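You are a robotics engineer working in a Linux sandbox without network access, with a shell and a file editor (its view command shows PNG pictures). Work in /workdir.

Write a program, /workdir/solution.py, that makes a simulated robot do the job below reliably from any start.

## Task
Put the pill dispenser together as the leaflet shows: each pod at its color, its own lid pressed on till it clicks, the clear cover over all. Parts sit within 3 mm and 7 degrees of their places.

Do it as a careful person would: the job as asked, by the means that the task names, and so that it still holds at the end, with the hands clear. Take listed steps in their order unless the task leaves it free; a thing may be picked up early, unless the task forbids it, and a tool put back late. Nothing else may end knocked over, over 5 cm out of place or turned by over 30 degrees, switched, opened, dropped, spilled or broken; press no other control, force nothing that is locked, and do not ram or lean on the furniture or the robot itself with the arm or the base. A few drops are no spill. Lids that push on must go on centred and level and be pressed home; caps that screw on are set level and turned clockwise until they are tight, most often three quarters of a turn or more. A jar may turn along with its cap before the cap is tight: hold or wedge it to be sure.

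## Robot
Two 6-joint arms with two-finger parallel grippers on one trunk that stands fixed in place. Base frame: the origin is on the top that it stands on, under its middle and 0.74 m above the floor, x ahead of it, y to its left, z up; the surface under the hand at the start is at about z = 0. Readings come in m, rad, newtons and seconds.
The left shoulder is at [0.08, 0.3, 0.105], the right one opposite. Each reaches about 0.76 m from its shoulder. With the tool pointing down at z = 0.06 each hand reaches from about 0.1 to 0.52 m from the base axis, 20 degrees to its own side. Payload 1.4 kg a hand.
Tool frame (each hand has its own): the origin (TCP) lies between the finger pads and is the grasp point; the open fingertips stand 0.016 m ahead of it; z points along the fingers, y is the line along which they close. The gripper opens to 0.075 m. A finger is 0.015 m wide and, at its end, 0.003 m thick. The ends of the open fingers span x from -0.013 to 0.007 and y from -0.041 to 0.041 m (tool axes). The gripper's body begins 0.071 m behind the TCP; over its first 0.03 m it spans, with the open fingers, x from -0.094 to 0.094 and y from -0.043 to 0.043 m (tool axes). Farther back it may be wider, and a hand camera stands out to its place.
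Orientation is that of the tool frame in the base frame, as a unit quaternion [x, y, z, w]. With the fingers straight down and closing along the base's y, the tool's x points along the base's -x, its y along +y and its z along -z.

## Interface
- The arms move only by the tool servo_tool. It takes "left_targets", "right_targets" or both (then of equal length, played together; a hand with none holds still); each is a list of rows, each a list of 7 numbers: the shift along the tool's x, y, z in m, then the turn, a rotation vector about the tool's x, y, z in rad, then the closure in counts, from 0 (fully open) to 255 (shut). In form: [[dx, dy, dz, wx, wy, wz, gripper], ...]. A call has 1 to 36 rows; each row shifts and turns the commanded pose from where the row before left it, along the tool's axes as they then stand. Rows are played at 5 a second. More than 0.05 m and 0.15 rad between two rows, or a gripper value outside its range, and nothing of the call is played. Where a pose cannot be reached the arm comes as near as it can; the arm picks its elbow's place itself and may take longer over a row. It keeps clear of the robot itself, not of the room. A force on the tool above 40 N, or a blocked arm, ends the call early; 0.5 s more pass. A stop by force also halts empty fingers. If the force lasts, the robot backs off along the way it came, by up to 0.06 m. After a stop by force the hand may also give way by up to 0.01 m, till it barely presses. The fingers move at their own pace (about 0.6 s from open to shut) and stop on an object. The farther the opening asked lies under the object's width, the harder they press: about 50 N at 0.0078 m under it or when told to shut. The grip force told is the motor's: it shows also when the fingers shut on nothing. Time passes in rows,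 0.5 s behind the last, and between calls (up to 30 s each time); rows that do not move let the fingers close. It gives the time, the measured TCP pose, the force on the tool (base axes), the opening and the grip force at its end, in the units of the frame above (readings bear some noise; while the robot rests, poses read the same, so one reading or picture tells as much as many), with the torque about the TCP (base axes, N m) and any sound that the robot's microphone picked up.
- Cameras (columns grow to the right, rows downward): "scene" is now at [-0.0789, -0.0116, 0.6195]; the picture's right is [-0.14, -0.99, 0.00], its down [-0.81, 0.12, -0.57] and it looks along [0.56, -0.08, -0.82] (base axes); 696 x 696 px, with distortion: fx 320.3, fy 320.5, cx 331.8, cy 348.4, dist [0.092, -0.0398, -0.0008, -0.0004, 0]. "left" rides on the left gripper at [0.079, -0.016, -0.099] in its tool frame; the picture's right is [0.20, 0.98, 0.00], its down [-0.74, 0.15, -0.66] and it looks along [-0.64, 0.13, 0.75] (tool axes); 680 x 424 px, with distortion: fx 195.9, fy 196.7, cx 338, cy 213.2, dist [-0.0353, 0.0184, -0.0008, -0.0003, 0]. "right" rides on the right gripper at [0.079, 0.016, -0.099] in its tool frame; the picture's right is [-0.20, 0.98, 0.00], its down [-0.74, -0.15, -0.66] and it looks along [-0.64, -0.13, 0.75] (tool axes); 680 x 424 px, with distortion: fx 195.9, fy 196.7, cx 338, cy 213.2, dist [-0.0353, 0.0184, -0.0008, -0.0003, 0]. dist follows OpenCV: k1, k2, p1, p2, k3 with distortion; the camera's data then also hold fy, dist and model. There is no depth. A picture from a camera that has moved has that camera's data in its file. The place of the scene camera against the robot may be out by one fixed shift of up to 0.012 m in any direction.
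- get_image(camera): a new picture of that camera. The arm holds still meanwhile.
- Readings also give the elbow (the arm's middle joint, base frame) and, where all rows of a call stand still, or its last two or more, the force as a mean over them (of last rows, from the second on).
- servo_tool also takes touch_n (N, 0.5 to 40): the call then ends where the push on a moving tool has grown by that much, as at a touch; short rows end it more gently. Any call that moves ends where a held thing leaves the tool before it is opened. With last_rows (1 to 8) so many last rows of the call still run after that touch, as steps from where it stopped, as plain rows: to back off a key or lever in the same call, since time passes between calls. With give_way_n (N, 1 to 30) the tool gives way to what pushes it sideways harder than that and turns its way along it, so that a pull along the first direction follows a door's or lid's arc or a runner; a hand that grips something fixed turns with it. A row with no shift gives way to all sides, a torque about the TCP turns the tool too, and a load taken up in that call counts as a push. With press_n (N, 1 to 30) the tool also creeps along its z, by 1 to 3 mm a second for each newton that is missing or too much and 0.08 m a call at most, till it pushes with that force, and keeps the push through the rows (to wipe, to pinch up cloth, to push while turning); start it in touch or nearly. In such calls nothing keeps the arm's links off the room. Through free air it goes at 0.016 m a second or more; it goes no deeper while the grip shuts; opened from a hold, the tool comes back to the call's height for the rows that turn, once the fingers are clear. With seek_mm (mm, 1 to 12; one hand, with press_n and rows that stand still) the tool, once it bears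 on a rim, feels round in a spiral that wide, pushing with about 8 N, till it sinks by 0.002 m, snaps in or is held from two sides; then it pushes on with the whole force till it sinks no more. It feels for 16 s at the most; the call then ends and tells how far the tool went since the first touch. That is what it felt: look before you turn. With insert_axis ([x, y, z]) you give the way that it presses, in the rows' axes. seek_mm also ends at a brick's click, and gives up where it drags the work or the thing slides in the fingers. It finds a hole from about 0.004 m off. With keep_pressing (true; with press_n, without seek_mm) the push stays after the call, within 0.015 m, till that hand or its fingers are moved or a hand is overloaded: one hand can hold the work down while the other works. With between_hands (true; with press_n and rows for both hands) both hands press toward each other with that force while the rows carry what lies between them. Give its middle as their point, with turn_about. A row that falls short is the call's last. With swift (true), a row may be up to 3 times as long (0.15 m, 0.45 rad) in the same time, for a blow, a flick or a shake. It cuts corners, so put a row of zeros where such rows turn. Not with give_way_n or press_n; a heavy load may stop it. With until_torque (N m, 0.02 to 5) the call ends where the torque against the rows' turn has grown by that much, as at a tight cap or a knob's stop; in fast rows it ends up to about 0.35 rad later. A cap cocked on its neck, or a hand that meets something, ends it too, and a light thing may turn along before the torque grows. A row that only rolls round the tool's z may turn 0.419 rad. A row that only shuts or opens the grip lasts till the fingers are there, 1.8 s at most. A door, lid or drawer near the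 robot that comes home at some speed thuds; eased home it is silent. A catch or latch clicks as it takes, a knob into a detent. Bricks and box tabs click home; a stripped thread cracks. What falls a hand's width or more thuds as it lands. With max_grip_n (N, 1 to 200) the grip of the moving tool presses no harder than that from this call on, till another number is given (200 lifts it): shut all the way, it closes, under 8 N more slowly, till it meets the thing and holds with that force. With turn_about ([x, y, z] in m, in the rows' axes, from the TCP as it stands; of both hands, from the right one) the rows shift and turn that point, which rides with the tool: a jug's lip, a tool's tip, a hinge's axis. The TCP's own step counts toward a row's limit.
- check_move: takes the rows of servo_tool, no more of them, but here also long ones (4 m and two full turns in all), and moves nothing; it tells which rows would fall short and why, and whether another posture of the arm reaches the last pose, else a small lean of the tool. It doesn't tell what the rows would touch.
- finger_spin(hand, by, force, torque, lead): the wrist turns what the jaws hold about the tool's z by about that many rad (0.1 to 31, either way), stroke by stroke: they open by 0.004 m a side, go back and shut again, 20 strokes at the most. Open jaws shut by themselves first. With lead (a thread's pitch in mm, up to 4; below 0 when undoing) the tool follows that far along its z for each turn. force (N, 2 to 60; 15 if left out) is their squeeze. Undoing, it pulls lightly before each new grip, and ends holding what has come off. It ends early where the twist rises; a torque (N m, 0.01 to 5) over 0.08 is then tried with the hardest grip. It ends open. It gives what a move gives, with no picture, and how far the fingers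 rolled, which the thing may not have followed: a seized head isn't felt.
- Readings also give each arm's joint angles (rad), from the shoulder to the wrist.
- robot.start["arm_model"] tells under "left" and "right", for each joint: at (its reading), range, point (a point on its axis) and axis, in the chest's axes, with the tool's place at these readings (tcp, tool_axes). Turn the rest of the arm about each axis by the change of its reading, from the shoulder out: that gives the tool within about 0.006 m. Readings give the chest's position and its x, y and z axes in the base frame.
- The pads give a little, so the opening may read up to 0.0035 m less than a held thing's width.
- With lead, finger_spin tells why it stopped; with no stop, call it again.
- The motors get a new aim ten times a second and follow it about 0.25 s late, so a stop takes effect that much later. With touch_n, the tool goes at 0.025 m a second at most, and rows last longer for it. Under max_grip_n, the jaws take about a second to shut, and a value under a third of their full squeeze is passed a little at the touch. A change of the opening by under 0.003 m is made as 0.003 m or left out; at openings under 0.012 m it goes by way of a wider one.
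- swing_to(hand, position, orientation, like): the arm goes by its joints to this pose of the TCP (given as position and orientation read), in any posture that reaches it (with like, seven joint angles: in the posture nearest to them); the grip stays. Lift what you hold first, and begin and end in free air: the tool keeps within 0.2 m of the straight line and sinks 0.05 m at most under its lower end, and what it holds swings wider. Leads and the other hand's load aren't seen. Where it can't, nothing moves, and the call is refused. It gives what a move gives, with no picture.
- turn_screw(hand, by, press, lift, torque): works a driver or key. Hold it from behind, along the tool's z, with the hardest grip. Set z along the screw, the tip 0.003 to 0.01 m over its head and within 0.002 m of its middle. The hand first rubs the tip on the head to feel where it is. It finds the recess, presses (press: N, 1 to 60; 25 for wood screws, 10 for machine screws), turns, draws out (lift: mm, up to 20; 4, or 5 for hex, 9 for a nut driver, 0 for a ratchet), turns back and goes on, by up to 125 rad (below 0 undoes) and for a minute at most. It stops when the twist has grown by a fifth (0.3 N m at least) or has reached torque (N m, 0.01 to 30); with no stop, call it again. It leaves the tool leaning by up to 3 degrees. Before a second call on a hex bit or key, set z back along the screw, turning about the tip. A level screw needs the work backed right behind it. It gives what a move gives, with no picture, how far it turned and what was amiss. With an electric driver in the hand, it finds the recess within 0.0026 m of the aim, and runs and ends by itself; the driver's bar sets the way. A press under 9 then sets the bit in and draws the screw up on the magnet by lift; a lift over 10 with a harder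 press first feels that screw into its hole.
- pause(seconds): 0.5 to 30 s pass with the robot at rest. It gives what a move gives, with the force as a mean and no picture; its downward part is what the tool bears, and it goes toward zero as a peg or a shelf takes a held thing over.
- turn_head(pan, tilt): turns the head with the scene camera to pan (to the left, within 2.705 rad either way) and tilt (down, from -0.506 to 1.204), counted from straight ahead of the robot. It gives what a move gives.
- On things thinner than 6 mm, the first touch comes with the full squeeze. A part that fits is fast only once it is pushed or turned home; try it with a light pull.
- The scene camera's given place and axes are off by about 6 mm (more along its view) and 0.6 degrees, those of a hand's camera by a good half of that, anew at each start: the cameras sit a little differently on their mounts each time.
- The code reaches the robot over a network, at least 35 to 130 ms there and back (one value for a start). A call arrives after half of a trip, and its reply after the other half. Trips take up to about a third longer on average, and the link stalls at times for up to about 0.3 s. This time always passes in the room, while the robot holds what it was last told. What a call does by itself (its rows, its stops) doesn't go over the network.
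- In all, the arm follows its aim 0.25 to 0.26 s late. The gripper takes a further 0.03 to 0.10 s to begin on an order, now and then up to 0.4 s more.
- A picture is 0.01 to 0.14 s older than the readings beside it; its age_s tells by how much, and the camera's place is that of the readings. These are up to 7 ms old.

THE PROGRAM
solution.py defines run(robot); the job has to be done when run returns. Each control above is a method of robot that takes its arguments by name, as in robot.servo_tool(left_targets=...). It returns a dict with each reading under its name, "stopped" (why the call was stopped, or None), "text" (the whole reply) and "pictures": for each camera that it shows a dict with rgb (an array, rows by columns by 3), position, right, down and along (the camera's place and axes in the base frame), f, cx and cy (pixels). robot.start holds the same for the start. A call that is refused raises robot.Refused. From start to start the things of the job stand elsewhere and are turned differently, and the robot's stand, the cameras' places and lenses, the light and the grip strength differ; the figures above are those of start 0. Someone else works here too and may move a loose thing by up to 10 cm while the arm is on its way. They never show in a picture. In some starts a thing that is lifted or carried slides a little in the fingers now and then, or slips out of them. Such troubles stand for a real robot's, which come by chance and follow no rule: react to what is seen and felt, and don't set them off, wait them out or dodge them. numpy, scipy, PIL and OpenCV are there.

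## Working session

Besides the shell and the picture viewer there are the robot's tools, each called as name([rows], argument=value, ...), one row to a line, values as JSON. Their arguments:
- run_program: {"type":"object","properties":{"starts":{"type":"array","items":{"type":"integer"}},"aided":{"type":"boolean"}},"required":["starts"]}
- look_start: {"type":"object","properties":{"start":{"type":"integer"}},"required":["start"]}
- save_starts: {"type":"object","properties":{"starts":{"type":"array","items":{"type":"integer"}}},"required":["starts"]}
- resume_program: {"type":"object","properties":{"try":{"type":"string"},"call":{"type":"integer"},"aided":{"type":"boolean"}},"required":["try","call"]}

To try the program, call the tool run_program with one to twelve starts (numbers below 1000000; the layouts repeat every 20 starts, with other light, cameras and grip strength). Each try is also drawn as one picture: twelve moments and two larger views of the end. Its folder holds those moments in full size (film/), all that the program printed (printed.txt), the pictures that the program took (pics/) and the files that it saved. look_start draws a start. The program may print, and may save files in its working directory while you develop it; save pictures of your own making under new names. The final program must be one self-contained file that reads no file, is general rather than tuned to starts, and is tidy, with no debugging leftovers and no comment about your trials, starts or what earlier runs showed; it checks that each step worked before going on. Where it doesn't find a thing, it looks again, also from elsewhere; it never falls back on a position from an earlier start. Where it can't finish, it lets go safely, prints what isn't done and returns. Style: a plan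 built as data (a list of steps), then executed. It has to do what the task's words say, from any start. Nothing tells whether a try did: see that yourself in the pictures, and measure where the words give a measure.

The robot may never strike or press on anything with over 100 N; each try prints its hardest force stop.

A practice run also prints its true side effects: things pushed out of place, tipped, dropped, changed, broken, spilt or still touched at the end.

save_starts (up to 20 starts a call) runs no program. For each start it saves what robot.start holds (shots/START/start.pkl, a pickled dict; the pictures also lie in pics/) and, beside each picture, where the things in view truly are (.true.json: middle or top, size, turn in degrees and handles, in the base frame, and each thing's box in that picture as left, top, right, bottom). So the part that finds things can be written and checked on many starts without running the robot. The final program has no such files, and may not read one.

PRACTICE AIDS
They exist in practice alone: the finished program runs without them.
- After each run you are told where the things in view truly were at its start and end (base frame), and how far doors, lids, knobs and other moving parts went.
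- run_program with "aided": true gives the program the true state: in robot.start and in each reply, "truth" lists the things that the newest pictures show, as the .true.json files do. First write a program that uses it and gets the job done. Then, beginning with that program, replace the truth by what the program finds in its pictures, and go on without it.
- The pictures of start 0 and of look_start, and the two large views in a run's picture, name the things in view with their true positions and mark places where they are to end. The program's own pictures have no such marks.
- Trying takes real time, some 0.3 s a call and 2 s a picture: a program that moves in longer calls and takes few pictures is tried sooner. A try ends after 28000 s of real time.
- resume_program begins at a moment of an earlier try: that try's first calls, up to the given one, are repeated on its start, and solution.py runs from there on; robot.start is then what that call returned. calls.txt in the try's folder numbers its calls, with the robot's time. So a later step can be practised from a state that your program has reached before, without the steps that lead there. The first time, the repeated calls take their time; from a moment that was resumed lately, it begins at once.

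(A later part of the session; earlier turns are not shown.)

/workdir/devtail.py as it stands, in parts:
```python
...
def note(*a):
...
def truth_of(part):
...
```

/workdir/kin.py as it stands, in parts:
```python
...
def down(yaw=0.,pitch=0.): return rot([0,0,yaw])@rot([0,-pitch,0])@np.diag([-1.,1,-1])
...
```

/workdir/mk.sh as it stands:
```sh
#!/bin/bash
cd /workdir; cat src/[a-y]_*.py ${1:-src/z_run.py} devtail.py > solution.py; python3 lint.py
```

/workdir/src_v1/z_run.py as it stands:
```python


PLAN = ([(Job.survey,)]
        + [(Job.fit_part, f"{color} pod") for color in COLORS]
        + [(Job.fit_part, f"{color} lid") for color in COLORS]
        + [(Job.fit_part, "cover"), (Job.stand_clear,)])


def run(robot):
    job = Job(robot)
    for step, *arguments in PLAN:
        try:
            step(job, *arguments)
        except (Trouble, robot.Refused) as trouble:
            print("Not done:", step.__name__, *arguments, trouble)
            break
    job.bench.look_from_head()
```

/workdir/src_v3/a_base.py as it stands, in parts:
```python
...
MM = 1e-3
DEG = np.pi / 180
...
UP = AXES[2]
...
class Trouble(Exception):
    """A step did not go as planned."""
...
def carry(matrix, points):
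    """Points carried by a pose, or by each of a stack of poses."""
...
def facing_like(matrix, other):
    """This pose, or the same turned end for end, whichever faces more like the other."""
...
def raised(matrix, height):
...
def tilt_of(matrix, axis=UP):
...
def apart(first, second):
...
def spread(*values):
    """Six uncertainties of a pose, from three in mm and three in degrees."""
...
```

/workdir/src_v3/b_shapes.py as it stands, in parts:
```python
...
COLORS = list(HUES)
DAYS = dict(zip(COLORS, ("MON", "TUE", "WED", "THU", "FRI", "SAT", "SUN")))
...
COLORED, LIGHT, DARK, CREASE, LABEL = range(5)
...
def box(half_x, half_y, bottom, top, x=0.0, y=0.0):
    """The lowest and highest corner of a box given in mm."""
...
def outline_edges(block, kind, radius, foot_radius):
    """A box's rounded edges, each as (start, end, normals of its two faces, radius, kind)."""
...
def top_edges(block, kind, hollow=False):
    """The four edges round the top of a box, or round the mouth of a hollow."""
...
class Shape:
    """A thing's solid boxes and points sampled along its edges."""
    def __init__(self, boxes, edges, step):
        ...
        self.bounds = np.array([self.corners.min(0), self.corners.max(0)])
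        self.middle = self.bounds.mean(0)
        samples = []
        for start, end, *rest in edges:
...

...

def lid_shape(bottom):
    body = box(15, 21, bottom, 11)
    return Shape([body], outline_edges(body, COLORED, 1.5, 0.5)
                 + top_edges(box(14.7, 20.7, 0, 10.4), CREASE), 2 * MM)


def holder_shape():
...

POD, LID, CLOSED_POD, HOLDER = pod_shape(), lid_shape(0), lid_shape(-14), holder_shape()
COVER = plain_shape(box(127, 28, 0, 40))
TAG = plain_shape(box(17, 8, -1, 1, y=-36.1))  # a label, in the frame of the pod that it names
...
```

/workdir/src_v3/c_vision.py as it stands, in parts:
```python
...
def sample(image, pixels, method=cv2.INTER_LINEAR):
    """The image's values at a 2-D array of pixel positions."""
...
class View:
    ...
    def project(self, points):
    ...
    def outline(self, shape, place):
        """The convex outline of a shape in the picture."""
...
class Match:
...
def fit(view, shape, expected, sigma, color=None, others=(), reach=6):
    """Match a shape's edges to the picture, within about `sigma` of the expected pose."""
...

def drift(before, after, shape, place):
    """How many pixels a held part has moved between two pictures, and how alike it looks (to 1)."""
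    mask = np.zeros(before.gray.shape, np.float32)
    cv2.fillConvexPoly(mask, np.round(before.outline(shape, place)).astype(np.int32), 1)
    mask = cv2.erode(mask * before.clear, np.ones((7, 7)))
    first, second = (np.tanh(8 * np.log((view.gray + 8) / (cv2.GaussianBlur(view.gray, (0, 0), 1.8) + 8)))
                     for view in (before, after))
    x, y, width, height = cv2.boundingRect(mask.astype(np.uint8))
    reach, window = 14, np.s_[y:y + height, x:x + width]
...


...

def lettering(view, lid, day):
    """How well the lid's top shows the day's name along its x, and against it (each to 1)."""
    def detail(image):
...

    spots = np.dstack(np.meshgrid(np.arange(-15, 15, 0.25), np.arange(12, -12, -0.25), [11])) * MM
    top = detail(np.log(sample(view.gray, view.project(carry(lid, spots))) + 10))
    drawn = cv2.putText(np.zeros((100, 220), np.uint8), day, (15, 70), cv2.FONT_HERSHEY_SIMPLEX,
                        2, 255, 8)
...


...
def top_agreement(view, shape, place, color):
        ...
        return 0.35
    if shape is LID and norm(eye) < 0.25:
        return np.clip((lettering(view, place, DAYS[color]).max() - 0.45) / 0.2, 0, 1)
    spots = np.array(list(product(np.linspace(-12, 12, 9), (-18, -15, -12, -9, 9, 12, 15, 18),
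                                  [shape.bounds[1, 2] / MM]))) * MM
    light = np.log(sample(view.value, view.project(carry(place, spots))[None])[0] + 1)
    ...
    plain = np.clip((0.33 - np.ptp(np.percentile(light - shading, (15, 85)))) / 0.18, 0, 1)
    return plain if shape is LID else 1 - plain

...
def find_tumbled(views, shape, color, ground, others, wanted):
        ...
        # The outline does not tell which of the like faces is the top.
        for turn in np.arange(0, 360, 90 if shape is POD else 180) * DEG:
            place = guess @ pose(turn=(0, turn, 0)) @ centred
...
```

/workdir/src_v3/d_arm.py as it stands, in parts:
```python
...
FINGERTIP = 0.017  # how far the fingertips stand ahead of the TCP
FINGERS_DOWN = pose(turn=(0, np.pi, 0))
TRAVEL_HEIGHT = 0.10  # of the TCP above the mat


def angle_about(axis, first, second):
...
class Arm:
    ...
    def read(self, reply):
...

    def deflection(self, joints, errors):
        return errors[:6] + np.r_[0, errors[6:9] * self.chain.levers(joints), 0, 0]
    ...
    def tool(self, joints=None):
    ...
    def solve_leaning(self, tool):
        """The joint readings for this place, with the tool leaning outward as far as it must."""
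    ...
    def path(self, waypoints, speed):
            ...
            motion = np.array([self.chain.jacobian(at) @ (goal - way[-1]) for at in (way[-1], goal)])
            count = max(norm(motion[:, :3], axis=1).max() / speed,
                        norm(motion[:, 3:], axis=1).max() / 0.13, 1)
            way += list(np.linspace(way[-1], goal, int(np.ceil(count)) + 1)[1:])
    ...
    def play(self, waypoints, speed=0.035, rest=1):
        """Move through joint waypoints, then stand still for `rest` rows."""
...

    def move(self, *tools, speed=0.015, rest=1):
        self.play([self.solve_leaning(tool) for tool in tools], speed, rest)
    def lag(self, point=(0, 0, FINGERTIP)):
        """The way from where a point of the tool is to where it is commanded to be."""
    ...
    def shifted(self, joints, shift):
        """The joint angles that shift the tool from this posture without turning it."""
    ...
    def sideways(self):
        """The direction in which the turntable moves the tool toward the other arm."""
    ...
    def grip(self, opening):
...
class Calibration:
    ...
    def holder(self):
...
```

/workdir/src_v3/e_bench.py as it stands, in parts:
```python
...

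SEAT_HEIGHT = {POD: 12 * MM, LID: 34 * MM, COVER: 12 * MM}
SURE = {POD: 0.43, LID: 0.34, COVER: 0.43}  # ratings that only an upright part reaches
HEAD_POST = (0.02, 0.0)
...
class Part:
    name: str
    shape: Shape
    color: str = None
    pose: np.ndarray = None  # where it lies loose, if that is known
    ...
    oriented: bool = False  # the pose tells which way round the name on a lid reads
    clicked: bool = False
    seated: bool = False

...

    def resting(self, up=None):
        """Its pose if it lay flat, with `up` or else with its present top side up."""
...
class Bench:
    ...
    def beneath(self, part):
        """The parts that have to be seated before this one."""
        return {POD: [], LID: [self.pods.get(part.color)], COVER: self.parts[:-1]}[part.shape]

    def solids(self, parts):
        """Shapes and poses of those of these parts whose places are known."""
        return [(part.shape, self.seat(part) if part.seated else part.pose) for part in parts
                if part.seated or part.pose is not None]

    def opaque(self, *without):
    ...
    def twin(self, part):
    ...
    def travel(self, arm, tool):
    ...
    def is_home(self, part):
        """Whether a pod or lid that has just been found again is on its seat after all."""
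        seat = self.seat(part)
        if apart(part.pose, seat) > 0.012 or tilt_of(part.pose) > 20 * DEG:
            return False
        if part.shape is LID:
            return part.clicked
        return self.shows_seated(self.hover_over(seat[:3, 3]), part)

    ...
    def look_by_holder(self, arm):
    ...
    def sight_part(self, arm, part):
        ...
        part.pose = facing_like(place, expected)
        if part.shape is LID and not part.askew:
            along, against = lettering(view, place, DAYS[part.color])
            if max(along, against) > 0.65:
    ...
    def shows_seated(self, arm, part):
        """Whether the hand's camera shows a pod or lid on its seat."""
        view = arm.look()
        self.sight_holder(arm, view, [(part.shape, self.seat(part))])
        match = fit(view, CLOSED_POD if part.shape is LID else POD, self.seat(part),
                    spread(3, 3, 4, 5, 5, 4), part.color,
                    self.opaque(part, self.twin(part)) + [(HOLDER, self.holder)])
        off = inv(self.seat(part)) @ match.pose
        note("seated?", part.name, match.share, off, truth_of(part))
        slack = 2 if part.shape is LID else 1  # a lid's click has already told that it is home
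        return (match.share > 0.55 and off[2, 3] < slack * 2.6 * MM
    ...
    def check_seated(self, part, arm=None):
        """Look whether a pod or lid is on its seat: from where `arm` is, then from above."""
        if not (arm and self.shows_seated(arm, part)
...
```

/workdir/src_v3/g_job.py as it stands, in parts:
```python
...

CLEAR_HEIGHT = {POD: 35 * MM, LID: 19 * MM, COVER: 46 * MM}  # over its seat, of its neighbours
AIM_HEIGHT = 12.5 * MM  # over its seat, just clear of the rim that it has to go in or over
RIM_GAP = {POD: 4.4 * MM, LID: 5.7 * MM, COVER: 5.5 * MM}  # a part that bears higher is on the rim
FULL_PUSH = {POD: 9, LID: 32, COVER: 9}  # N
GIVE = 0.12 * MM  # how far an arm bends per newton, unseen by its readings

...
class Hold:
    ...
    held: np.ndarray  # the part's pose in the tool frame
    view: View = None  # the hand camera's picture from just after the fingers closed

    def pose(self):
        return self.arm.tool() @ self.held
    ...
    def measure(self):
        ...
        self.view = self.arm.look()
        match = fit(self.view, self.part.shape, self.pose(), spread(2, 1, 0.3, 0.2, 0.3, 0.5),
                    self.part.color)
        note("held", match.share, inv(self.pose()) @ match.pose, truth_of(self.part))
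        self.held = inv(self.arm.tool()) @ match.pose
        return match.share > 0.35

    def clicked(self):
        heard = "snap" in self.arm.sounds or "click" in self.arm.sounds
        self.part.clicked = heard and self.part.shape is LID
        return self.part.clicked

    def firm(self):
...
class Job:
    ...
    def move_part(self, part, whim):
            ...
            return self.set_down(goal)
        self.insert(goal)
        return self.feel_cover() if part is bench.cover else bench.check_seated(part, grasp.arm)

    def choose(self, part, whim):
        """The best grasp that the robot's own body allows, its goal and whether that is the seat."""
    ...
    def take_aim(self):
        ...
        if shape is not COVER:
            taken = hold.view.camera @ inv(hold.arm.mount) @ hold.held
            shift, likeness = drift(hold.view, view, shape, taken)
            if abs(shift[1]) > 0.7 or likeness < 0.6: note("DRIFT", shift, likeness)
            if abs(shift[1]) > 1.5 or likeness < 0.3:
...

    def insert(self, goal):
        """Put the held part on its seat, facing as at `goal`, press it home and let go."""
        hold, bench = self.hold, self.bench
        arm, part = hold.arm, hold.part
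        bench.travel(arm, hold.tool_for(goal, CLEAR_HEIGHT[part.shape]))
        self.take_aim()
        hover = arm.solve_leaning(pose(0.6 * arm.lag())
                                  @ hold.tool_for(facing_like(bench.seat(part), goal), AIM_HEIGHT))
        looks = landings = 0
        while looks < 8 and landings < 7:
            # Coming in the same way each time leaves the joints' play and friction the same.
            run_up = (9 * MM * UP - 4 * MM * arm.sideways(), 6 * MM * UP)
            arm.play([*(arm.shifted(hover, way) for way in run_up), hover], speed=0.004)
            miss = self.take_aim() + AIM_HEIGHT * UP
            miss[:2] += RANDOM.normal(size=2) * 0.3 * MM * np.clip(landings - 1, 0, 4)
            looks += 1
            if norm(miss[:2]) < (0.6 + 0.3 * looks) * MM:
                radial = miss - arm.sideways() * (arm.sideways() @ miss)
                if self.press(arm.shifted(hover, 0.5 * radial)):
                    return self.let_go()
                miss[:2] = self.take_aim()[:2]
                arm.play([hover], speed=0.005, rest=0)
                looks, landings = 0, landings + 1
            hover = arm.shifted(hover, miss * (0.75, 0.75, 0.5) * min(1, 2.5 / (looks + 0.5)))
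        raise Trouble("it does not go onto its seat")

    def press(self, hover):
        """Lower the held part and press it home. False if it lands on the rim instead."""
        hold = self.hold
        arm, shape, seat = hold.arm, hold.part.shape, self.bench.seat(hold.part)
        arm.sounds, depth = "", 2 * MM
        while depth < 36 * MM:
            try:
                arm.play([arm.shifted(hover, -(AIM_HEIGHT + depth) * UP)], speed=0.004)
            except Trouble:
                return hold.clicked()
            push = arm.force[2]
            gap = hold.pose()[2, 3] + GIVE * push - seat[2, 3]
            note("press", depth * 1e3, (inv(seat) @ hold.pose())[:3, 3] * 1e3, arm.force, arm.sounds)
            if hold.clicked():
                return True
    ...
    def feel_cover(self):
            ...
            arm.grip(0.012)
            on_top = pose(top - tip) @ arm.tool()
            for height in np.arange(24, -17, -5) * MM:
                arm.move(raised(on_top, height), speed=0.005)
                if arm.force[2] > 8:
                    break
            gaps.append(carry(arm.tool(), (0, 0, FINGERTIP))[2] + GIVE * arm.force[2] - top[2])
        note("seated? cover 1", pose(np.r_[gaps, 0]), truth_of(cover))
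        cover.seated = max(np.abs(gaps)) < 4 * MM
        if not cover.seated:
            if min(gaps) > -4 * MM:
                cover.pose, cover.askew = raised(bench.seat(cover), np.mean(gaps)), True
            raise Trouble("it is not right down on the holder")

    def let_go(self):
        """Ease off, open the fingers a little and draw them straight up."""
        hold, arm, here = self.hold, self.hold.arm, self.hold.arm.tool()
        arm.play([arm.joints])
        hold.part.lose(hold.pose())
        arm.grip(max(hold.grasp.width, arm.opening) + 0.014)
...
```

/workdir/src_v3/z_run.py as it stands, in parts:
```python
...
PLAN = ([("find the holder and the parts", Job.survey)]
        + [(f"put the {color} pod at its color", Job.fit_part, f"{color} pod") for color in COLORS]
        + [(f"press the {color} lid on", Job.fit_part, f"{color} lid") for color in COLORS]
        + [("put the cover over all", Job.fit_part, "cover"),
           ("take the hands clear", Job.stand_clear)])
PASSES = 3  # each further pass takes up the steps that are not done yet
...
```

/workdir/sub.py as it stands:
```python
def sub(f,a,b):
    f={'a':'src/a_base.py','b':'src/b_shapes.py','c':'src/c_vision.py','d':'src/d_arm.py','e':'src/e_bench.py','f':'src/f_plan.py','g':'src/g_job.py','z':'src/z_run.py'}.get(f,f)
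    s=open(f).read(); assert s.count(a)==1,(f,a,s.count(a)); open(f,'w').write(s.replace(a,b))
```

```bash
cd /workdir && cat > p1.py <<'E'
from sub import sub
sub('b','''def lid_shape(bottom):
    body = box(15, 21, bottom, 11)
    return Shape([body], outline_edges(body, COLORED, 1.5, 0.5)
                 + top_edges(box(14.7, 20.7, 0, 10.4), CREASE), 2 * MM)
''','''def lid_shape(height):
    body = box(15, 21, 0, height)
    return Shape([body], outline_edges(body, COLORED, 1.5, 0.5)
                 + top_edges(box(14.7, 20.7, 0, height - 0.6), CREASE), 2 * MM)
''')
sub('b','''lid_shape(0), lid_shape(-14), holder_shape()
''','''lid_shape(11), lid_shape(33), holder_shape()
LID_OUTLINE = Shape(LID.boxes, outline_edges(LID.bounds, COLORED, 0.8, 1.5), 2 * MM)
''')
sub('c','''def drift(before, after, shape, place):
    """How many pixels a held part has moved between two pictures, and how alike it looks (to 1)."""
    mask = np.zeros(before.gray.shape, np.float32)
    cv2.fillConvexPoly(mask, np.round(before.outline(shape, place)).astype(np.int32), 1)
    mask = cv2.erode(mask * before.clear, np.ones((7, 7)))
    first, second = (np.tanh(8 * np.log((view.gray + 8) / (cv2.GaussianBlur(view.gray, (0, 0), 1.8) + 8)))
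                     for view in (before, after))
''','''def drift(before, after, outline):
    """How many pixels a thing has moved between two pictures, and how alike it looks (to 1)."""
    mask = np.zeros(before.gray.shape, np.float32)
    cv2.fillConvexPoly(mask, np.round(outline).astype(np.int32), 1)
    mask = cv2.erode(mask * before.clear, np.ones((7, 7)))
    first, second = (np.tanh(8 * np.log(gray / cv2.GaussianBlur(gray, (0, 0), 1.8)))
                     for gray in (before.gray + 8, after.gray + 8))
''')
sub('c','''def lettering(view, lid, day):
    """How well the lid's top shows the day's name along its x, and against it (each to 1)."""''','''def lettering(view, shape, place, day):
    """How well a lid's top shows the day's name along its x, and against it (each to 1)."""''')
sub('c','''    spots = np.dstack(np.meshgrid(np.arange(-15, 15, 0.25), np.arange(12, -12, -0.25), [11])) * MM
    top = detail(np.log(sample(view.gray, view.project(carry(lid, spots))) + 10))
''','''    spots = np.dstack(np.meshgrid(np.arange(-15, 15, 0.25) * MM, np.arange(12, -12, -0.25) * MM,
                                  [shape.height]))
    top = detail(np.log(sample(view.gray, view.project(carry(place, spots))) + 10))
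''')
sub('b','''        self.middle = self.bounds.mean(0)
''','''        self.middle, self.height = self.bounds.mean(0), self.bounds[1, 2]
''')
sub('c','''    if shape is LID and norm(eye) < 0.25:
        return np.clip((lettering(view, place, DAYS[color]).max()''','''    if shape is not POD and norm(eye) < 0.25:
        return np.clip((lettering(view, shape, place, DAYS[color]).max()''')
sub('c','[shape.bounds[1, 2] / MM]','[shape.height / MM]')
sub('c','return plain if shape is LID else 1 - plain','return 1 - plain if shape is POD else plain')
sub('c','90 if shape is POD else 180','180 if shape is LID else 90')
sub('e','''SEAT_HEIGHT = {POD: 12 * MM, LID: 34 * MM, COVER: 12 * MM}
SURE = {POD: 0.43, LID: 0.34, COVER: 0.43}  # ratings that only an upright part reaches''','''SEAT_HEIGHT = {POD: 12 * MM, LID: 34 * MM, CLOSED_POD: 12 * MM, COVER: 12 * MM}
SURE = {POD: 0.43, LID: 0.34, CLOSED_POD: 0.34, COVER: 0.43}  # only an upright part rates so''')
sub('e','''    shape: Shape
    color: str = None''','''    shape: Shape  # a lid that has clicked on is one piece with its pod, a CLOSED_POD
    color: str = None''')
sub('e','''    clicked: bool = False
''','')
sub('e','''        return {POD: [], LID: [self.pods.get(part.color)], COVER: self.parts[:-1]}[part.shape]''','''        return {LID: [self.pods.get(part.color)], COVER: self.parts[:-1]}.get(part.shape, [])''')
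sub('e','''        return [(part.shape, self.seat(part) if part.seated else part.pose) for part in parts
                if part.seated or part.pose is not None]
''','''        closed = [self.twin(lid) for lid in self.lids.values() if lid.shape is CLOSED_POD]
        return [(part.shape, self.seat(part) if part.seated else part.pose) for part in parts
                if (part.seated or part.pose is not None) and part not in closed]
''')
sub('e','''        """Whether a pod or lid that has just been found again is on its seat after all."""
        seat = self.seat(part)
        if apart(part.pose, seat) > 0.012 or tilt_of(part.pose) > 20 * DEG:
            return False
        if part.shape is LID:
            return part.clicked
        return self.shows_seated''','''        """Whether a pod that has just been found again is on its seat after all."""
        seat = self.seat(part)
        if part.shape is LID or apart(part.pose, seat) > 0.012 or tilt_of(part.pose) > 20 * DEG:
            return False
        return self.shows_seated''')
sub('e','''        if part.shape is LID and not part.askew:
            along, against = lettering(view, place, DAYS[part.color])''','''        if part in self.lids.values() and not part.askew:
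            along, against = lettering(view, part.shape, place, DAYS[part.color])''')
sub('e','''shows a pod or lid on its seat."""''','''shows a pod, open or closed, on its seat."""''')
sub('e','''        match = fit(view, CLOSED_POD if part.shape is LID else POD, self.seat(part),
                    spread(3, 3, 4, 5, 5, 4), part.color,
                    self.opaque(part, self.twin(part)) + [(HOLDER, self.holder)])''','''        match = fit(view, part.shape, self.seat(part), spread(3, 3, 4, 5, 5, 4), part.color,
                    self.opaque(part) + [(HOLDER, self.holder)])''')
sub('e','''slack = 2 if part.shape is LID else 1  # a lid's click has already told that it is home''','''slack = 1 if part.shape is POD else 2  # a closed pod shows fewer edges''')
sub('e','Look whether a pod or lid is on its seat','Look whether a pod is on its seat')
sub('d','''            count = max(norm(motion[:, :3], axis=1).max() / speed,
''','''            count = max(norm(motion[:, :3], axis=1).max() / speed, -motion[:, 2].min() / SINKING,
''')
sub('d','''TRAVEL_HEIGHT = 0.10  # of the TCP above the mat
''','''TRAVEL_HEIGHT = 0.10  # of the TCP above the mat
SINKING = 0.015  # the most that the tool goes down in one row
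''')
sub('d','''    def deflection(self''','''    def heard_click(self):
        return "snap" in self.sounds or "click" in self.sounds

    def deflection(self''')
sub('g','''CLEAR_HEIGHT = {POD: 35 * MM, LID: 19 * MM, COVER: 46 * MM}  # over its seat, of its neighbours
AIM_HEIGHT = 12.5 * MM  # over its seat, just clear of the rim that it has to go in or over
RIM_GAP = {POD: 4.4 * MM, LID: 5.7 * MM, COVER: 5.5 * MM}  # a part that bears higher is on the rim
FULL_PUSH = {POD: 9, LID: 32, COVER: 9}  # N
''','''# Heights over a part's seat: clear of its neighbours, and just clear of the rim that it has to pass.
CLEAR_HEIGHT = {POD: 35 * MM, LID: 19 * MM, CLOSED_POD: 38 * MM, COVER: 46 * MM}
AIM_HEIGHT = 12 * MM
# Where to aim against the seat in one attempt after another, in the holder's axes.
AIM_OFFSETS = np.array([(0, 0.2, 0), (0, 0.5, 0), (1.2, 0.5, 0), (-1.2, 0.5, 0), (0, 1.6, 0),
                        (2.3, 0, 0), (-2.3, 0, 0), (0, -1.2, 0)]) * MM
LIGHT_PUSH, FIRM_PUSH = 9, 32  # N, to seat a part and to click a lid on
''')
sub('g','''    view: View = None  # the hand camera's picture from just after the fingers closed
''','''    view: View = None  # the hand camera's picture from just after the fingers closed
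    outline: np.ndarray = None  # of the part in that picture
''')
sub('g','''        match = fit(self.view, self.part.shape, self.pose(), spread(2, 1, 0.3, 0.2, 0.3, 0.5),
                    self.part.color)
''','''        shape, depth = (LID_OUTLINE, 1.8) if self.part.shape is LID else (self.part.shape, 0.3)
        match = fit(self.view, shape, self.pose(), spread(2, 1, depth, 0.2, 0.3, 0.5),
                    self.part.color)
''')
sub('g','''        self.held = inv(self.arm.tool()) @ match.pose
''','''        self.held = inv(self.arm.tool()) @ match.pose
        self.outline = self.view.outline(shape, match.pose)
''')
sub('g','''        heard = "snap" in self.arm.sounds or "click" in self.arm.sounds
        self.part.clicked = heard and self.part.shape is LID
        return self.part.clicked
''','''        """Whether the part is a lid that has just clicked on; from then on it carries its pod."""
        if self.part.shape is not LID or not self.arm.heard_click():
            return False
        self.part.shape = CLOSED_POD
        self.held = self.held @ pose((LID.height - CLOSED_POD.height) * UP)
        return True
''')
sub('g','''            taken = hold.view.camera @ inv(hold.arm.mount) @ hold.held
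            shift, likeness = drift(hold.view, view, shape, taken)
''','''            shift, likeness = drift(hold.view, view, hold.outline)
''')
s=open('src/g_job.py').read()
a=s.index('    def insert(self, goal):'); b=s.index('    def let_go(self):')
s=s[:a]+'''    def insert(self, goal):
        """Put the held part on its seat, facing as at `goal`, press it home and let go."""
        hold, bench, arm = self.hold, self.bench, self.hold.arm
        bench.travel(arm, hold.tool_for(goal, CLEAR_HEIGHT[hold.part.shape]))
        self.take_aim()
        goal, arm.sounds = facing_like(bench.seat(hold.part), goal), ""
        hover = arm.solve_leaning(pose(0.6 * arm.lag()) @ hold.tool_for(goal, AIM_HEIGHT))
        for offset in AIM_OFFSETS:
            hover, rest = self.line_up(hover, bench.holder[:3, :3] @ offset + AIM_HEIGHT * UP)
            if self.press(arm.shifted(hover, 0.5 * rest)):
                return self.let_go()
            miss = self.take_aim()
            arm.ease_off()
            if hold.clicked():
                return self.let_go()
            arm.play([hover], speed=0.005, rest=0)
            hold.clicked()
            hover = arm.shifted(hover, miss * (0.75, 0.75, 0))
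        raise Trouble("it does not go onto its seat")

    def line_up(self, hover, offset):
        """Bring the held part to this offset from its seat, beginning with the posture `hover`.

        Returns the posture that does so, and what is left of the way but for its sideways share,
        which the turntable's friction would swallow.
        """
        arm = self.hold.arm
        for look in range(1, 9):
            # Coming in the same way each time leaves the joints' play and friction the same.
            run_up = (9 * MM * UP - 4 * MM * arm.sideways(), 6 * MM * UP)
            arm.play([*(arm.shifted(hover, way) for way in run_up), hover], speed=0.004)
            miss = self.take_aim() + offset
            if norm(miss[:2]) < (0.6 + 0.3 * look) * MM:
                return hover, miss - arm.sideways() * (arm.sideways() @ miss)
            hover = arm.shifted(hover, miss * (0.75, 0.75, 0.5) * min(1, 2.5 / (look + 0.5)))
        raise Trouble("it does not come to rest over its seat")

    def press(self, hover):
        """Lower the held part and press it home. False if it lands on the rim instead."""
        hold = self.hold
        arm, shape, seat = hold.arm, hold.part.shape, self.bench.seat(hold.part)
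        depth, gap = 2 * MM, np.inf
        with suppress(Trouble):
            while depth < 36 * MM:
                arm.play([arm.shifted(hover, -(AIM_HEIGHT + depth) * UP)], speed=0.004)
                push = arm.force[2]
                gap = hold.pose()[2, 3] + GIVE * push - seat[2, 3]
                note("press", depth * 1e3, (inv(seat) @ hold.pose())[:3, 3] * 1e3, arm.force, arm.sounds)
                if hold.clicked():
                    return True
                if gap < -6 * MM or push > 7 and gap > (5.5 if shape is COVER else 4.4) * MM:
                    return False
                if push > LIGHT_PUSH and shape is not LID:
                    return True
                if push > FIRM_PUSH:
                    break
                depth += 6 * MM if push < 18 else 3 * MM
        return hold.clicked() or shape is LID and gap < 2.5 * MM

    def touch(self, part, spot, force):
        """Push with the fingertips on a spot of a part that is on its seat.

        Returns the arm, and how far the spot stands above where it should.
        """
        bench, spot = self.bench, (*spot, part.shape.height)
        arm = bench.hover_over(carry(bench.seat(part), spot))
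        bench.look_by_holder(arm)
        top, tip = carry(bench.seat(part), spot), carry(arm.tool(), (0, 0, FINGERTIP))
        arm.grip(0.012)
        on_top, arm.sounds = pose(top - tip) @ arm.tool(), ""
        for height in np.arange(24, -11 - 0.7 * force, -4) * MM:
            arm.move(raised(on_top, height), speed=0.005)
            if arm.force[2] > force or arm.heard_click():
                break
        return arm, carry(arm.tool(), (0, 0, FINGERTIP))[2] + GIVE * arm.force[2] - top[2]

    def click_lid(self, lid):
        """Press on the middle of a lid that lies on its pod, but has not clicked in the fingers."""
        with suppress(Trouble):
            self.touch(lid, (0, 0), FIRM_PUSH + 3)
        if not any(arm.heard_click() for arm in self.bench.arms):
            raise Trouble("it does not click")
        lid.shape = CLOSED_POD

    def feel_cover(self):
        """Touch the cover's top near two opposite corners, to feel whether it is right down."""
        cover = self.bench.cover
        gaps = [self.touch(cover, corner, 8)[1] for corner in ((-0.09, 0.014), (0.09, -0.014))]
        note("seated? cover 1", pose(np.r_[gaps, 0]), truth_of(cover))
        cover.seated = max(np.abs(gaps)) < 4 * MM
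        if not cover.seated:
            if min(gaps) > -4 * MM:
                cover.pose, cover.askew = raised(self.bench.seat(cover), np.mean(gaps)), True
            raise Trouble("it is not right down on the holder")

'''+s[b:]
open('src/g_job.py','w').write(s)
sub('g','''        arm.play([arm.joints])
        hold.part.lose''','''        arm.ease_off()
        hold.clicked()
        hold.part.lose''')
sub('d','''    def move(self, *tools''','''    def ease_off(self):
        """Stop pushing, by aiming at where the arm is."""
        self.play([self.joints])

    def move(self, *tools''')
sub('g','''        self.insert(goal)
''','''        self.insert(goal)
        if part.shape is LID:
            self.click_lid(part)
''')
E
python3 p1.py && ./mk.sh
```

```text
(no output)
```

```bash
cd /workdir && cat > p2.py <<'E'
from sub import sub
sub('g','AIM_HEIGHT = 12 * MM','AIM_HEIGHT = 12.5 * MM')
sub('d','''        return "snap" in self.sounds or "click" in self.sounds
''','''        """Whether there has been a click since this was last asked."""
        heard, self.sounds = self.sounds, ""
        return "snap" in heard or "click" in heard
''')
sub('e','''    def resting(self, up=None):''','''    def clicked(self, arm):
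        """Whether this is a lid that the arm has just clicked on."""
        if not arm.heard_click() or self.shape is not LID:
            return False
        self.shape = CLOSED_POD
        return True

    def resting(self, up=None):''')
sub('g','''        if self.part.shape is not LID or not self.arm.heard_click():
            return False
        self.part.shape = CLOSED_POD
''','''        if not self.part.clicked(self.arm):
            return False
''')
sub('g','''        Returns the arm, and how far the spot stands above where it should.''','''        Returns how far the spot stands above where it should.''')
sub('g','''        on_top, arm.sounds = pose(top - tip) @ arm.tool(), ""
        for height in np.arange(24, -11 - 0.7 * force, -4) * MM:
            arm.move(raised(on_top, height), speed=0.005)
            if arm.force[2] > force or arm.heard_click():
                break
        return arm, carry(arm.tool(), (0, 0, FINGERTIP))[2] + GIVE * arm.force[2] - top[2]

    def click_lid(self, lid):
        """Press on the middle of a lid that lies on its pod, but has not clicked in the fingers."""
        with suppress(Trouble):
            self.touch(lid, (0, 0), FIRM_PUSH + 3)
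        if not any(arm.heard_click() for arm in self.bench.arms):
            raise Trouble("it does not click")
        lid.shape = CLOSED_POD
''','''        on_top = pose(top - tip) @ arm.tool()
        with suppress(Trouble):
            for height in np.arange(24, -11 - 0.7 * force, -4) * MM:
                arm.move(raised(on_top, height), speed=0.005)
                note("touch", height * 1e3, arm.force)
                if part.clicked(arm) or arm.force[2] > force:
                    break
        gap = carry(arm.tool(), (0, 0, FINGERTIP))[2] + GIVE * arm.force[2] - top[2]
        arm.ease_off()
        part.clicked(arm)
        return gap

    def click_lid(self, lid):
        """Press on the middle of a lid that lies on its pod, but has not clicked in the fingers."""
        self.touch(lid, (0, 0), FIRM_PUSH + 3)
        if lid.shape is LID:
            raise Trouble("it does not click")
''')
sub('g','self.touch(cover, corner, 8)[1]','self.touch(cover, corner, 8)')
E
python3 p2.py && cat > exp8.py <<'E'
# stress: red lid -> left unclicked for top press; orange lid -> clicked then lifted; yellow -> clicked then carried off
_press=Job.press; _done=set()
def press(self,hover):
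    global FIRM_PUSH
    h=self.hold; n=h.part.name; first=n not in _done
    if n in('red lid','green lid') and first:
        FIRM_PUSH=5; r=_press(self,h.arm.shifted(hover,3*MM*UP)); FIRM_PUSH=32
        if r: _done.add(n)
        return r
    r=_press(self,hover)
    if r and first and n=='orange lid': _done.add(n); return False
    if r and first and n=='yellow lid': _done.add(n); raise Trouble('TEST')
    return r
Job.press=press
C4=COLORS[:4]
E
sed 's/in COLORS/in C4/' src/z_run.py | grep -v '"cover"' | sed 's/^           ("take the hands/        + [("take the hands/' >> exp8.py; tail -28 exp8.py | head -12; ./mk.sh exp8.py
```

```text
    if r and first and n=='orange lid': _done.add(n); return False
    if r and first and n=='yellow lid': _done.add(n); raise Trouble('TEST')
    return r
Job.press=press
C4=COLORS[:4]


# ---------------------------------------------------------------- the plan

PLAN = ([("find the holder and the parts", Job.survey)]
        + [(f"put the {color} pod at its color", Job.fit_part, f"{color} pod") for color in C4]
        + [(f"press the {color} lid on", Job.fit_part, f"{color} lid") for color in C4]
```

run_program(starts=[12,28,0,1,2,16], aided=true)

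```text
start 12: the program ran to its end; ended at 258 s after 193 calls; force stops 0; side effects: none; picture: runs/018_start12/film.png
truly, at the start (base frame, m): red pill pod middle [0.317, 0.242, 0.014], turned 177.0 degrees; orange pill pod middle [0.176, 0.076, 0.014], turned 165.0 degrees; yellow pill pod middle [0.407, 0.282, 0.014], turned -11.0 degrees; green pill pod middle [0.26, 0.288, 0.013], turned -4.0 degrees; teal pill pod middle [0.423, 0.132, 0.014], turned -108.0 degrees; blue pill pod middle [0.218, 0.176, 0.014], turned -86.0 degrees; purple pill pod middle [0.346, 0.11, 0.014], turned -176.0 degrees; dispenser cover middle [0.426, -0.048, 0.02], turned -82.0 degrees; red pod lid middle [0.275, -0.354, 0.005], turned 161.0 degrees; orange pod lid middle [0.455, -0.23, 0.005], turned -77.0 degrees; yellow pod lid middle [0.366, -0.243, 0.005], turned -88.0 degrees; green pod lid middle [0.476, -0.315, 0.005], turned 4.0 degrees; teal pod lid middle [0.286, -0.283, 0.005], turned 75.0 degrees; blue pod lid middle [0.402, -0.309, 0.005], turned 119.0 degrees; purple pod lid middle [0.339, -0.377, 0.005], turned -87.0 degrees; pill pod board middle [0.341, -0.059, -0.003], turned -82.0 degrees
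truly, at the end (base frame, m): red pill pod middle [0.293, 0.039, 0.026], turned 98.0 degrees; orange pill pod middle [0.298, 0.005, 0.026], turned 97.0 degrees; yellow pill pod middle [0.302, -0.029, 0.026], turned -83.0 degrees; green pill pod middle [0.306, -0.065, 0.026], turned -82.0 degrees; teal pill pod middle [0.423, 0.132, 0.014], turned -108.0 degrees; blue pill pod middle [0.218, 0.176, 0.014], turned -86.0 degrees; purple pill pod middle [0.346, 0.11, 0.014], turned -176.0 degrees; dispenser cover middle [0.426, -0.048, 0.02], turned -82.0 degrees; red pod lid middle [0.293, 0.039, 0.039], turned -82.0 degrees; purple pod lid middle [0.339, -0.377, 0.005], turned -87.0 degrees; pill pod holder middle [0.301, -0.065, 0.01], turned -82.0 degrees; pill pod board middle [0.341, -0.059, -0.003], turned -82.0 degrees; pill dispenser leaflet middle [0.613, -0.031, 0.126], turned -83.0 degrees
                                                         ~~~~~~~~~~~~~~~~~~^^^^^^^^^^^^^^^^^
  File "solution.py", line 1399, in check_seated
    if not (arm and self.shows_seated(arm, part)
                    ~~~~~~~~~~~~~~~~~^^^^^^^^^^^
  File "solution.py", line 1392, in shows_seated
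    note("seated?", part.name, match.share, off, truth_of(part))
                                                 ~~~~~~~~^^^^^^
  File "solution.py", line 1944, in truth_of
    name={POD:'%s pill pod',LID:'%s pod lid',COVER:'dispenser cover%.0s'}[part.shape]%part.color
         ~~~~~~~~~~~~~~~~~~~~~~~~~~~~~~~~~~~~~~~~~~~~~~~~~~~~~~~~~~~~~~~~^^^^^^^^^^^^
KeyError: <<run_path>.Shape object at 0x7efc1811d090>

start 28: the program ran to its end; ended at 438 s after 311 calls; force stops 0; side effects: none; picture: runs/018_start28/film.png
truly, at the start (base frame, m): red pill pod middle [0.309, 0.571, 0.016], turned 88.0 degrees; orange pill pod middle [0.169, 0.405, 0.016], turned 157.0 degrees; yellow pill pod middle [0.403, 0.548, 0.016], turned 173.0 degrees; green pill pod middle [0.238, 0.592, 0.016], turned 68.0 degrees; teal pill pod middle [0.389, 0.483, 0.016], turned -146.0 degrees; blue pill pod middle [0.004, 0.481, 0.01], turned -164.0 degrees; purple pill pod middle [0.307, 0.481, 0.016], turned -148.0 degrees; dispenser cover middle [0.429, 0.262, 0.022], turned 84.0 degrees; red pod lid middle [0.243, 0.02, 0.008], turned -89.0 degrees; orange pod lid middle [0.397, 0.074, 0.008], turned -47.0 degrees; yellow pod lid middle [0.309, 0.099, 0.008], turned -120.0 degrees; green pod lid middle [0.419, -0.008, 0.008], turned 173.0 degrees; teal pod lid middle [0.193, 0.075, 0.008], turned 2.0 degrees; blue pod lid middle [0.321, 0.012, 0.008], turned -71.0 degrees; purple pod lid middle [0.292, -0.042, 0.008], turned -91.0 degrees; coral towel middle [0.309, -0.262, 0.018], its own corners [[0.262, -0.151, 0.002], [0.23, -0.261, 0.003], [0.218, -0.382, 0.004], [0.295, -0.169, 0.039]], 29% lying open
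truly, at the end (base frame, m): red pill pod middle [0.275, 0.377, 0.028], turned 94.0 degrees; orange pill pod middle [0.278, 0.341, 0.028], turned 94.0 degrees; yellow pill pod middle [0.28, 0.308, 0.028], turned 94.0 degrees; green pill pod middle [0.282, 0.273, 0.028], turned 93.0 degrees; teal pill pod middle [0.389, 0.483, 0.016], turned -146.0 degrees; blue pill pod middle [0.004, 0.481, 0.01], turned -164.0 degrees; purple pill pod middle [0.307, 0.481, 0.016], turned -148.0 degrees; dispenser cover middle [0.429, 0.262, 0.022], turned 84.0 degrees; red pod lid middle [0.275, 0.377, 0.042], turned -87.0 degrees; orange pod lid middle [0.397, 0.074, 0.008], turned -47.0 degrees; yellow pod lid middle [0.309, 0.099, 0.008], turned -120.0 degrees; green pod lid middle [0.419, -0.008, 0.008], turned 173.0 degrees; teal pod lid middle [0.193, 0.074, 0.008], turned 2.0 degrees; blue pod lid middle [0.321, 0.012, 0.008], turned -71.0 degrees; purple pod lid middle [0.293, -0.042, 0.008], turned -91.0 degrees; pill pod holder middle [0.277, 0.272, 0.012], turned -86.0 degrees
green pod: it has shifted in the fingers
                                                         ~~~~~~~~~~~~~~~~~~^^^^^^^^^^^^^^^^^
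  File "solution.py", line 1399, in check_seated
    if not (arm and self.shows_seated(arm, part)
                    ~~~~~~~~~~~~~~~~~^^^^^^^^^^^
  File "solution.py", line 1392, in shows_seated
    note("seated?", part.name, match.share, off, truth_of(part))
                                                 ~~~~~~~~^^^^^^
  File "solution.py", line 1944, in truth_of
    name={POD:'%s pill pod',LID:'%s pod lid',COVER:'dispenser cover%.0s'}[part.shape]%part.color
         ~~~~~~~~~~~~~~~~~~~~~~~~~~~~~~~~~~~~~~~~~~~~~~~~~~~~~~~~~~~~~~~~^^^^^^^^^^^^
KeyError: <<run_path>.Shape object at 0x7fdc58da5090>

start 0: the program ran to its end; ended at 234 s after 157 calls; force stops 0; side effects: pod mon lid is still touched; picture: runs/018_start0/film.png
truly, at the start (base frame, m): red pill pod middle [0.357, 0.209, 0.02], turned -82.0 degrees; orange pill pod middle [0.133, 0.107, 0.014], turned 87.0 degrees; yellow pill pod middle [0.447, 0.215, 0.02], turned -83.0 degrees; green pill pod middle [0.308, 0.271, 0.02], turned -88.0 degrees; teal pill pod middle [0.419, 0.154, 0.02], turned -167.0 degrees; blue pill pod middle [0.208, 0.225, 0.02], turned -63.0 degrees; purple pill pod middle [0.362, 0.144, 0.02], turned -84.0 degrees; dispenser cover middle [0.46, -0.034, 0.026], turned -86.0 degrees; red pod lid middle [0.314, -0.298, 0.011], turned -122.0 degrees; orange pod lid middle [0.44, -0.217, 0.011], turned 7.0 degrees; yellow pod lid middle [0.388, -0.225, 0.011], turned -92.0 degrees; green pod lid middle [0.46, -0.297, 0.011], turned -51.0 degrees; teal pod lid middle [0.237, -0.173, 0.011], turned 8.0 degrees; blue pod lid middle [0.393, -0.29, 0.011], turned -83.0 degrees; purple pod lid middle [0.38, -0.376, 0.011], turned 15.0 degrees; pill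 pod holder middle [0.335, -0.043, 0.016], turned -86.0 degrees
truly, at the end (base frame, m): red pill pod middle [0.332, 0.061, 0.031], turned -86.0 degrees; orange pill pod middle [0.335, 0.027, 0.032], turned 94.0 degrees; yellow pill pod middle [0.338, -0.008, 0.032], turned -87.0 degrees; green pill pod middle [0.34, -0.042, 0.032], turned -86.0 degrees; teal pill pod middle [0.419, 0.154, 0.02], turned -167.0 degrees; blue pill pod middle [0.208, 0.225, 0.02], turned -63.0 degrees; purple pill pod middle [0.362, 0.144, 0.02], turned -84.0 degrees; dispenser cover middle [0.46, -0.034, 0.026], turned -86.0 degrees; red pod lid middle [0.332, 0.061, 0.045], turned -86.0 degrees; orange pod lid middle [0.44, -0.217, 0.011], turned 7.0 degrees; yellow pod lid middle [0.388, -0.225, 0.011], turned -92.0 degrees; green pod lid middle [0.46, -0.297, 0.011], turned -51.0 degrees; teal pod lid middle [0.237, -0.173, 0.011], turned 8.0 degrees; blue pod lid middle [0.393, -0.29, 0.011], turned -83.0 degrees; purple pod lid middle [0.38, -0.376, 0.011], turned 15.0 degrees; pill pod holder middle [0.335, -0.043, 0.016], turned -86.0 degrees
                                                         ~~~~~~~~~~~~~~~~~~^^^^^^^^^^^^^^^^^
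  File "solution.py", line 1399, in check_seated
    if not (arm and self.shows_seated(arm, part)
                    ~~~~~~~~~~~~~~~~~^^^^^^^^^^^
  File "solution.py", line 1392, in shows_seated
    note("seated?", part.name, match.share, off, truth_of(part))
                                                 ~~~~~~~~^^^^^^
  File "solution.py", line 1944, in truth_of
    name={POD:'%s pill pod',LID:'%s pod lid',COVER:'dispenser cover%.0s'}[part.shape]%part.color
         ~~~~~~~~~~~~~~~~~~~~~~~~~~~~~~~~~~~~~~~~~~~~~~~~~~~~~~~~~~~~~~~~^^^^^^^^^^^^
KeyError: <<run_path>.Shape object at 0x7f4f4eda5090>

start 1: the program ran to its end; ended at 291 s after 206 calls; force stops 0; side effects: pod mon lid is still touched; picture: runs/018_start1/film.png
truly, at the start (base frame, m): red pill pod middle [0.412, 0.186, 0.014], turned -98.0 degrees; orange pill pod middle [0.229, 0.126, 0.011], turned -133.0 degrees; yellow pill pod middle [0.5, 0.167, 0.014], turned -99.0 degrees; green pill pod middle [0.378, 0.304, 0.012], turned -56.0 degrees; teal pill pod middle [0.468, 0.114, 0.014], turned 27.0 degrees; blue pill pod middle [0.273, 0.191, 0.014], turned 70.0 degrees; purple pill pod middle [0.398, 0.122, 0.014], turned -100.0 degrees; dispenser cover middle [0.443, -0.076, 0.02], turned -102.0 degrees; red pod lid middle [0.22, -0.285, 0.005], turned -105.0 degrees; orange pod lid middle [0.4, -0.273, 0.005], turned -83.0 degrees; yellow pod lid middle [0.341, -0.233, 0.005], turned 97.0 degrees; green pod lid middle [0.407, -0.373, 0.005], turned 49.0 degrees; teal pod lid middle [0.128, -0.165, -0.001], turned -93.0 degrees; blue pod lid middle [0.308, -0.303, 0.005], turned -99.0 degrees; purple pod lid middle [0.273, -0.367, 0.005], turned 152.0 degrees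; pill pod board middle [0.36, -0.059, -0.003], turned -102.0 degrees
truly, at the end (base frame, m): red pill pod middle [0.347, 0.051, 0.025], turned -102.0 degrees; orange pill pod middle [0.34, 0.017, 0.026], turned -102.0 degrees; yellow pill pod middle [0.333, -0.017, 0.026], turned -102.0 degrees; green pill pod middle [0.325, -0.051, 0.026], turned -102.0 degrees; teal pill pod middle [0.468, 0.114, 0.014], turned 27.0 degrees; blue pill pod middle [0.273, 0.191, 0.014], turned 70.0 degrees; purple pill pod middle [0.398, 0.122, 0.014], turned -100.0 degrees; dispenser cover middle [0.443, -0.076, 0.02], turned -102.0 degrees; red pod lid middle [0.347, 0.051, 0.039], turned -102.0 degrees; orange pod lid middle [0.4, -0.273, 0.005], turned -83.0 degrees; yellow pod lid middle [0.341, -0.233, 0.005], turned 97.0 degrees; green pod lid middle [0.407, -0.373, 0.005], turned 49.0 degrees; teal pod lid middle [0.128, -0.165, -0.001], turned -93.0 degrees; blue pod lid middle [0.308, -0.303, 0.005], turned -99.0 degrees; purple pod lid middle [0.273, -0.367, 0.005], turned 152.0 degrees; pill pod holder middle [0.32, -0.05, 0.01], turned -102.0 degrees
                                                         ~~~~~~~~~~~~~~~~~~^^^^^^^^^^^^^^^^^
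  File "solution.py", line 1399, in check_seated
    if not (arm and self.shows_seated(arm, part)
                    ~~~~~~~~~~~~~~~~~^^^^^^^^^^^
  File "solution.py", line 1392, in shows_seated
    note("seated?", part.name, match.share, off, truth_of(part))
                                                 ~~~~~~~~^^^^^^
  File "solution.py", line 1944, in truth_of
    name={POD:'%s pill pod',LID:'%s pod lid',COVER:'dispenser cover%.0s'}[part.shape]%part.color
         ~~~~~~~~~~~~~~~~~~~~~~~~~~~~~~~~~~~~~~~~~~~~~~~~~~~~~~~~~~~~~~~~^^^^^^^^^^^^
KeyError: <<run_path>.Shape object at 0x7fbc128cd090>

start 2: the program ran to its end; ended at 250 s after 168 calls; force stops 0; side effects: pod mon lid is still touched; picture: runs/018_start2/film.png
truly, at the start (base frame, m): red pill pod middle [0.32, 0.212, 0.013], turned 50.0 degrees; orange pill pod middle [0.189, 0.034, 0.013], turned 35.0 degrees; yellow pill pod middle [0.392, 0.203, 0.013], turned -75.0 degrees; green pill pod middle [0.246, 0.237, 0.013], turned -80.0 degrees; teal pill pod middle [0.422, 0.136, 0.013], turned -139.0 degrees; blue pill pod middle [0.194, 0.161, 0.013], turned -161.0 degrees; purple pill pod middle [0.318, 0.12, 0.013], turned -76.0 degrees; dispenser cover middle [0.441, -0.042, 0.019], turned -78.0 degrees; red pod lid middle [0.324, -0.324, 0.004], turned -81.0 degrees; orange pod lid middle [0.486, -0.222, 0.004], turned -73.0 degrees; yellow pod lid middle [0.398, -0.241, 0.004], turned -84.0 degrees; green pod lid middle [0.525, -0.284, 0.004], turned -12.0 degrees; teal pod lid middle [0.26, -0.285, 0.004], turned 132.0 degrees; blue pod lid middle [0.404, -0.323, 0.004], turned -148.0 degrees; purple pod lid middle [0.367, -0.414, 0.004], turned 126.0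 degrees; pill pod holder middle [0.318, -0.069, 0.009], turned -78.0 degrees
truly, at the end (base frame, m): red pill pod middle [0.301, 0.034, 0.024], turned 102.0 degrees; orange pill pod middle [0.309, 0.0, 0.025], turned 102.0 degrees; yellow pill pod middle [0.317, -0.034, 0.025], turned -78.0 degrees; green pill pod middle [0.324, -0.068, 0.025], turned -78.0 degrees; teal pill pod middle [0.422, 0.136, 0.013], turned -139.0 degrees; blue pill pod middle [0.194, 0.161, 0.013], turned -161.0 degrees; purple pill pod middle [0.318, 0.12, 0.013], turned -76.0 degrees; dispenser cover middle [0.441, -0.042, 0.019], turned -78.0 degrees; red pod lid middle [0.301, 0.034, 0.038], turned -78.0 degrees; orange pod lid middle [0.486, -0.222, 0.004], turned -73.0 degrees; yellow pod lid middle [0.398, -0.241, 0.004], turned -84.0 degrees; green pod lid middle [0.525, -0.284, 0.004], turned -12.0 degrees; teal pod lid middle [0.26, -0.285, 0.004], turned 132.0 degrees; blue pod lid middle [0.404, -0.323, 0.004], turned -148.0 degrees; purple pod lid middle [0.367, -0.414, 0.004], turned 126.0 degrees; pill pod holder middle [0.318, -0.069, 0.009], turned -78.0 degrees
                                                         ~~~~~~~~~~~~~~~~~~^^^^^^^^^^^^^^^^^
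  File "solution.py", line 1399, in check_seated
    if not (arm and self.shows_seated(arm, part)
                    ~~~~~~~~~~~~~~~~~^^^^^^^^^^^
  File "solution.py", line 1392, in shows_seated
    note("seated?", part.name, match.share, off, truth_of(part))
                                                 ~~~~~~~~^^^^^^
  File "solution.py", line 1944, in truth_of
    name={POD:'%s pill pod',LID:'%s pod lid',COVER:'dispenser cover%.0s'}[part.shape]%part.color
         ~~~~~~~~~~~~~~~~~~~~~~~~~~~~~~~~~~~~~~~~~~~~~~~~~~~~~~~~~~~~~~~~^^^^^^^^^^^^
KeyError: <<run_path>.Shape object at 0x7f7ef22cd090>

start 16: the program ran to its end; ended at 243 s after 171 calls; force stops 0; side effects: none; picture: runs/018_start16/film.png
truly, at the start (base frame, m): red pill pod middle [0.293, 0.102, 0.014], turned 126.0 degrees; orange pill pod middle [0.227, 0.016, 0.014], turned -79.0 degrees; yellow pill pod middle [0.355, 0.163, 0.014], turned -18.0 degrees; green pill pod middle [0.227, 0.21, 0.012], turned -38.0 degrees; teal pill pod middle [0.415, 0.073, 0.014], turned -71.0 degrees; blue pill pod middle [0.192, 0.122, 0.014], turned 16.0 degrees; purple pill pod middle [0.328, 0.052, 0.014], turned -75.0 degrees; dispenser cover middle [0.43, -0.089, 0.02], turned -71.0 degrees; red pod lid middle [0.338, -0.392, 0.005], turned -80.0 degrees; orange pod lid middle [0.519, -0.265, 0.005], turned -39.0 degrees; yellow pod lid middle [0.396, -0.328, 0.005], turned 91.0 degrees; green pod lid middle [0.513, -0.351, 0.005], turned -75.0 degrees; teal pod lid middle [0.261, -0.266, 0.005], turned -76.0 degrees; blue pod lid middle [0.426, -0.371, 0.005], turned -74.0 degrees; purple pod lid middle [0.397, -0.445, 0.005], turned -82.0 degrees; pill pod holder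 middle [0.33, -0.137, 0.01], turned -77.0 degrees
truly, at the end (base frame, m): red pill pod middle [0.312, -0.034, 0.026], turned 103.0 degrees; orange pill pod middle [0.319, -0.068, 0.026], turned -77.0 degrees; yellow pill pod middle [0.327, -0.102, 0.026], turned -77.0 degrees; green pill pod middle [0.335, -0.136, 0.026], turned -76.0 degrees; teal pill pod middle [0.415, 0.073, 0.014], turned -71.0 degrees; blue pill pod middle [0.192, 0.122, 0.014], turned 16.0 degrees; purple pill pod middle [0.328, 0.052, 0.014], turned -75.0 degrees; dispenser cover middle [0.43, -0.089, 0.02], turned -71.0 degrees; red pod lid middle [0.312, -0.034, 0.039], turned -77.0 degrees; orange pod lid middle [0.519, -0.265, 0.005], turned -39.0 degrees; yellow pod lid middle [0.396, -0.328, 0.005], turned 91.0 degrees; green pod lid middle [0.513, -0.351, 0.005], turned -75.0 degrees; teal pod lid middle [0.261, -0.266, 0.005], turned -76.0 degrees; blue pod lid middle [0.426, -0.371, 0.005], turned -74.0 degrees; purple pod lid middle [0.397, -0.445, 0.005], turned -82.0 degrees; pill pod holder middle [0.33, -0.137, 0.01], turned -77.0 degrees
                                                         ~~~~~~~~~~~~~~~~~~^^^^^^^^^^^^^^^^^
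  File "solution.py", line 1399, in check_seated
    if not (arm and self.shows_seated(arm, part)
                    ~~~~~~~~~~~~~~~~~^^^^^^^^^^^
  File "solution.py", line 1392, in shows_seated
    note("seated?", part.name, match.share, off, truth_of(part))
                                                 ~~~~~~~~^^^^^^
  File "solution.py", line 1944, in truth_of
    name={POD:'%s pill pod',LID:'%s pod lid',COVER:'dispenser cover%.0s'}[part.shape]%part.color
         ~~~~~~~~~~~~~~~~~~~~~~~~~~~~~~~~~~~~~~~~~~~~~~~~~~~~~~~~~~~~~~~~^^^^^^^^^^^^
KeyError: <<run_path>.Shape object at 0x7f2020ccd090>
```

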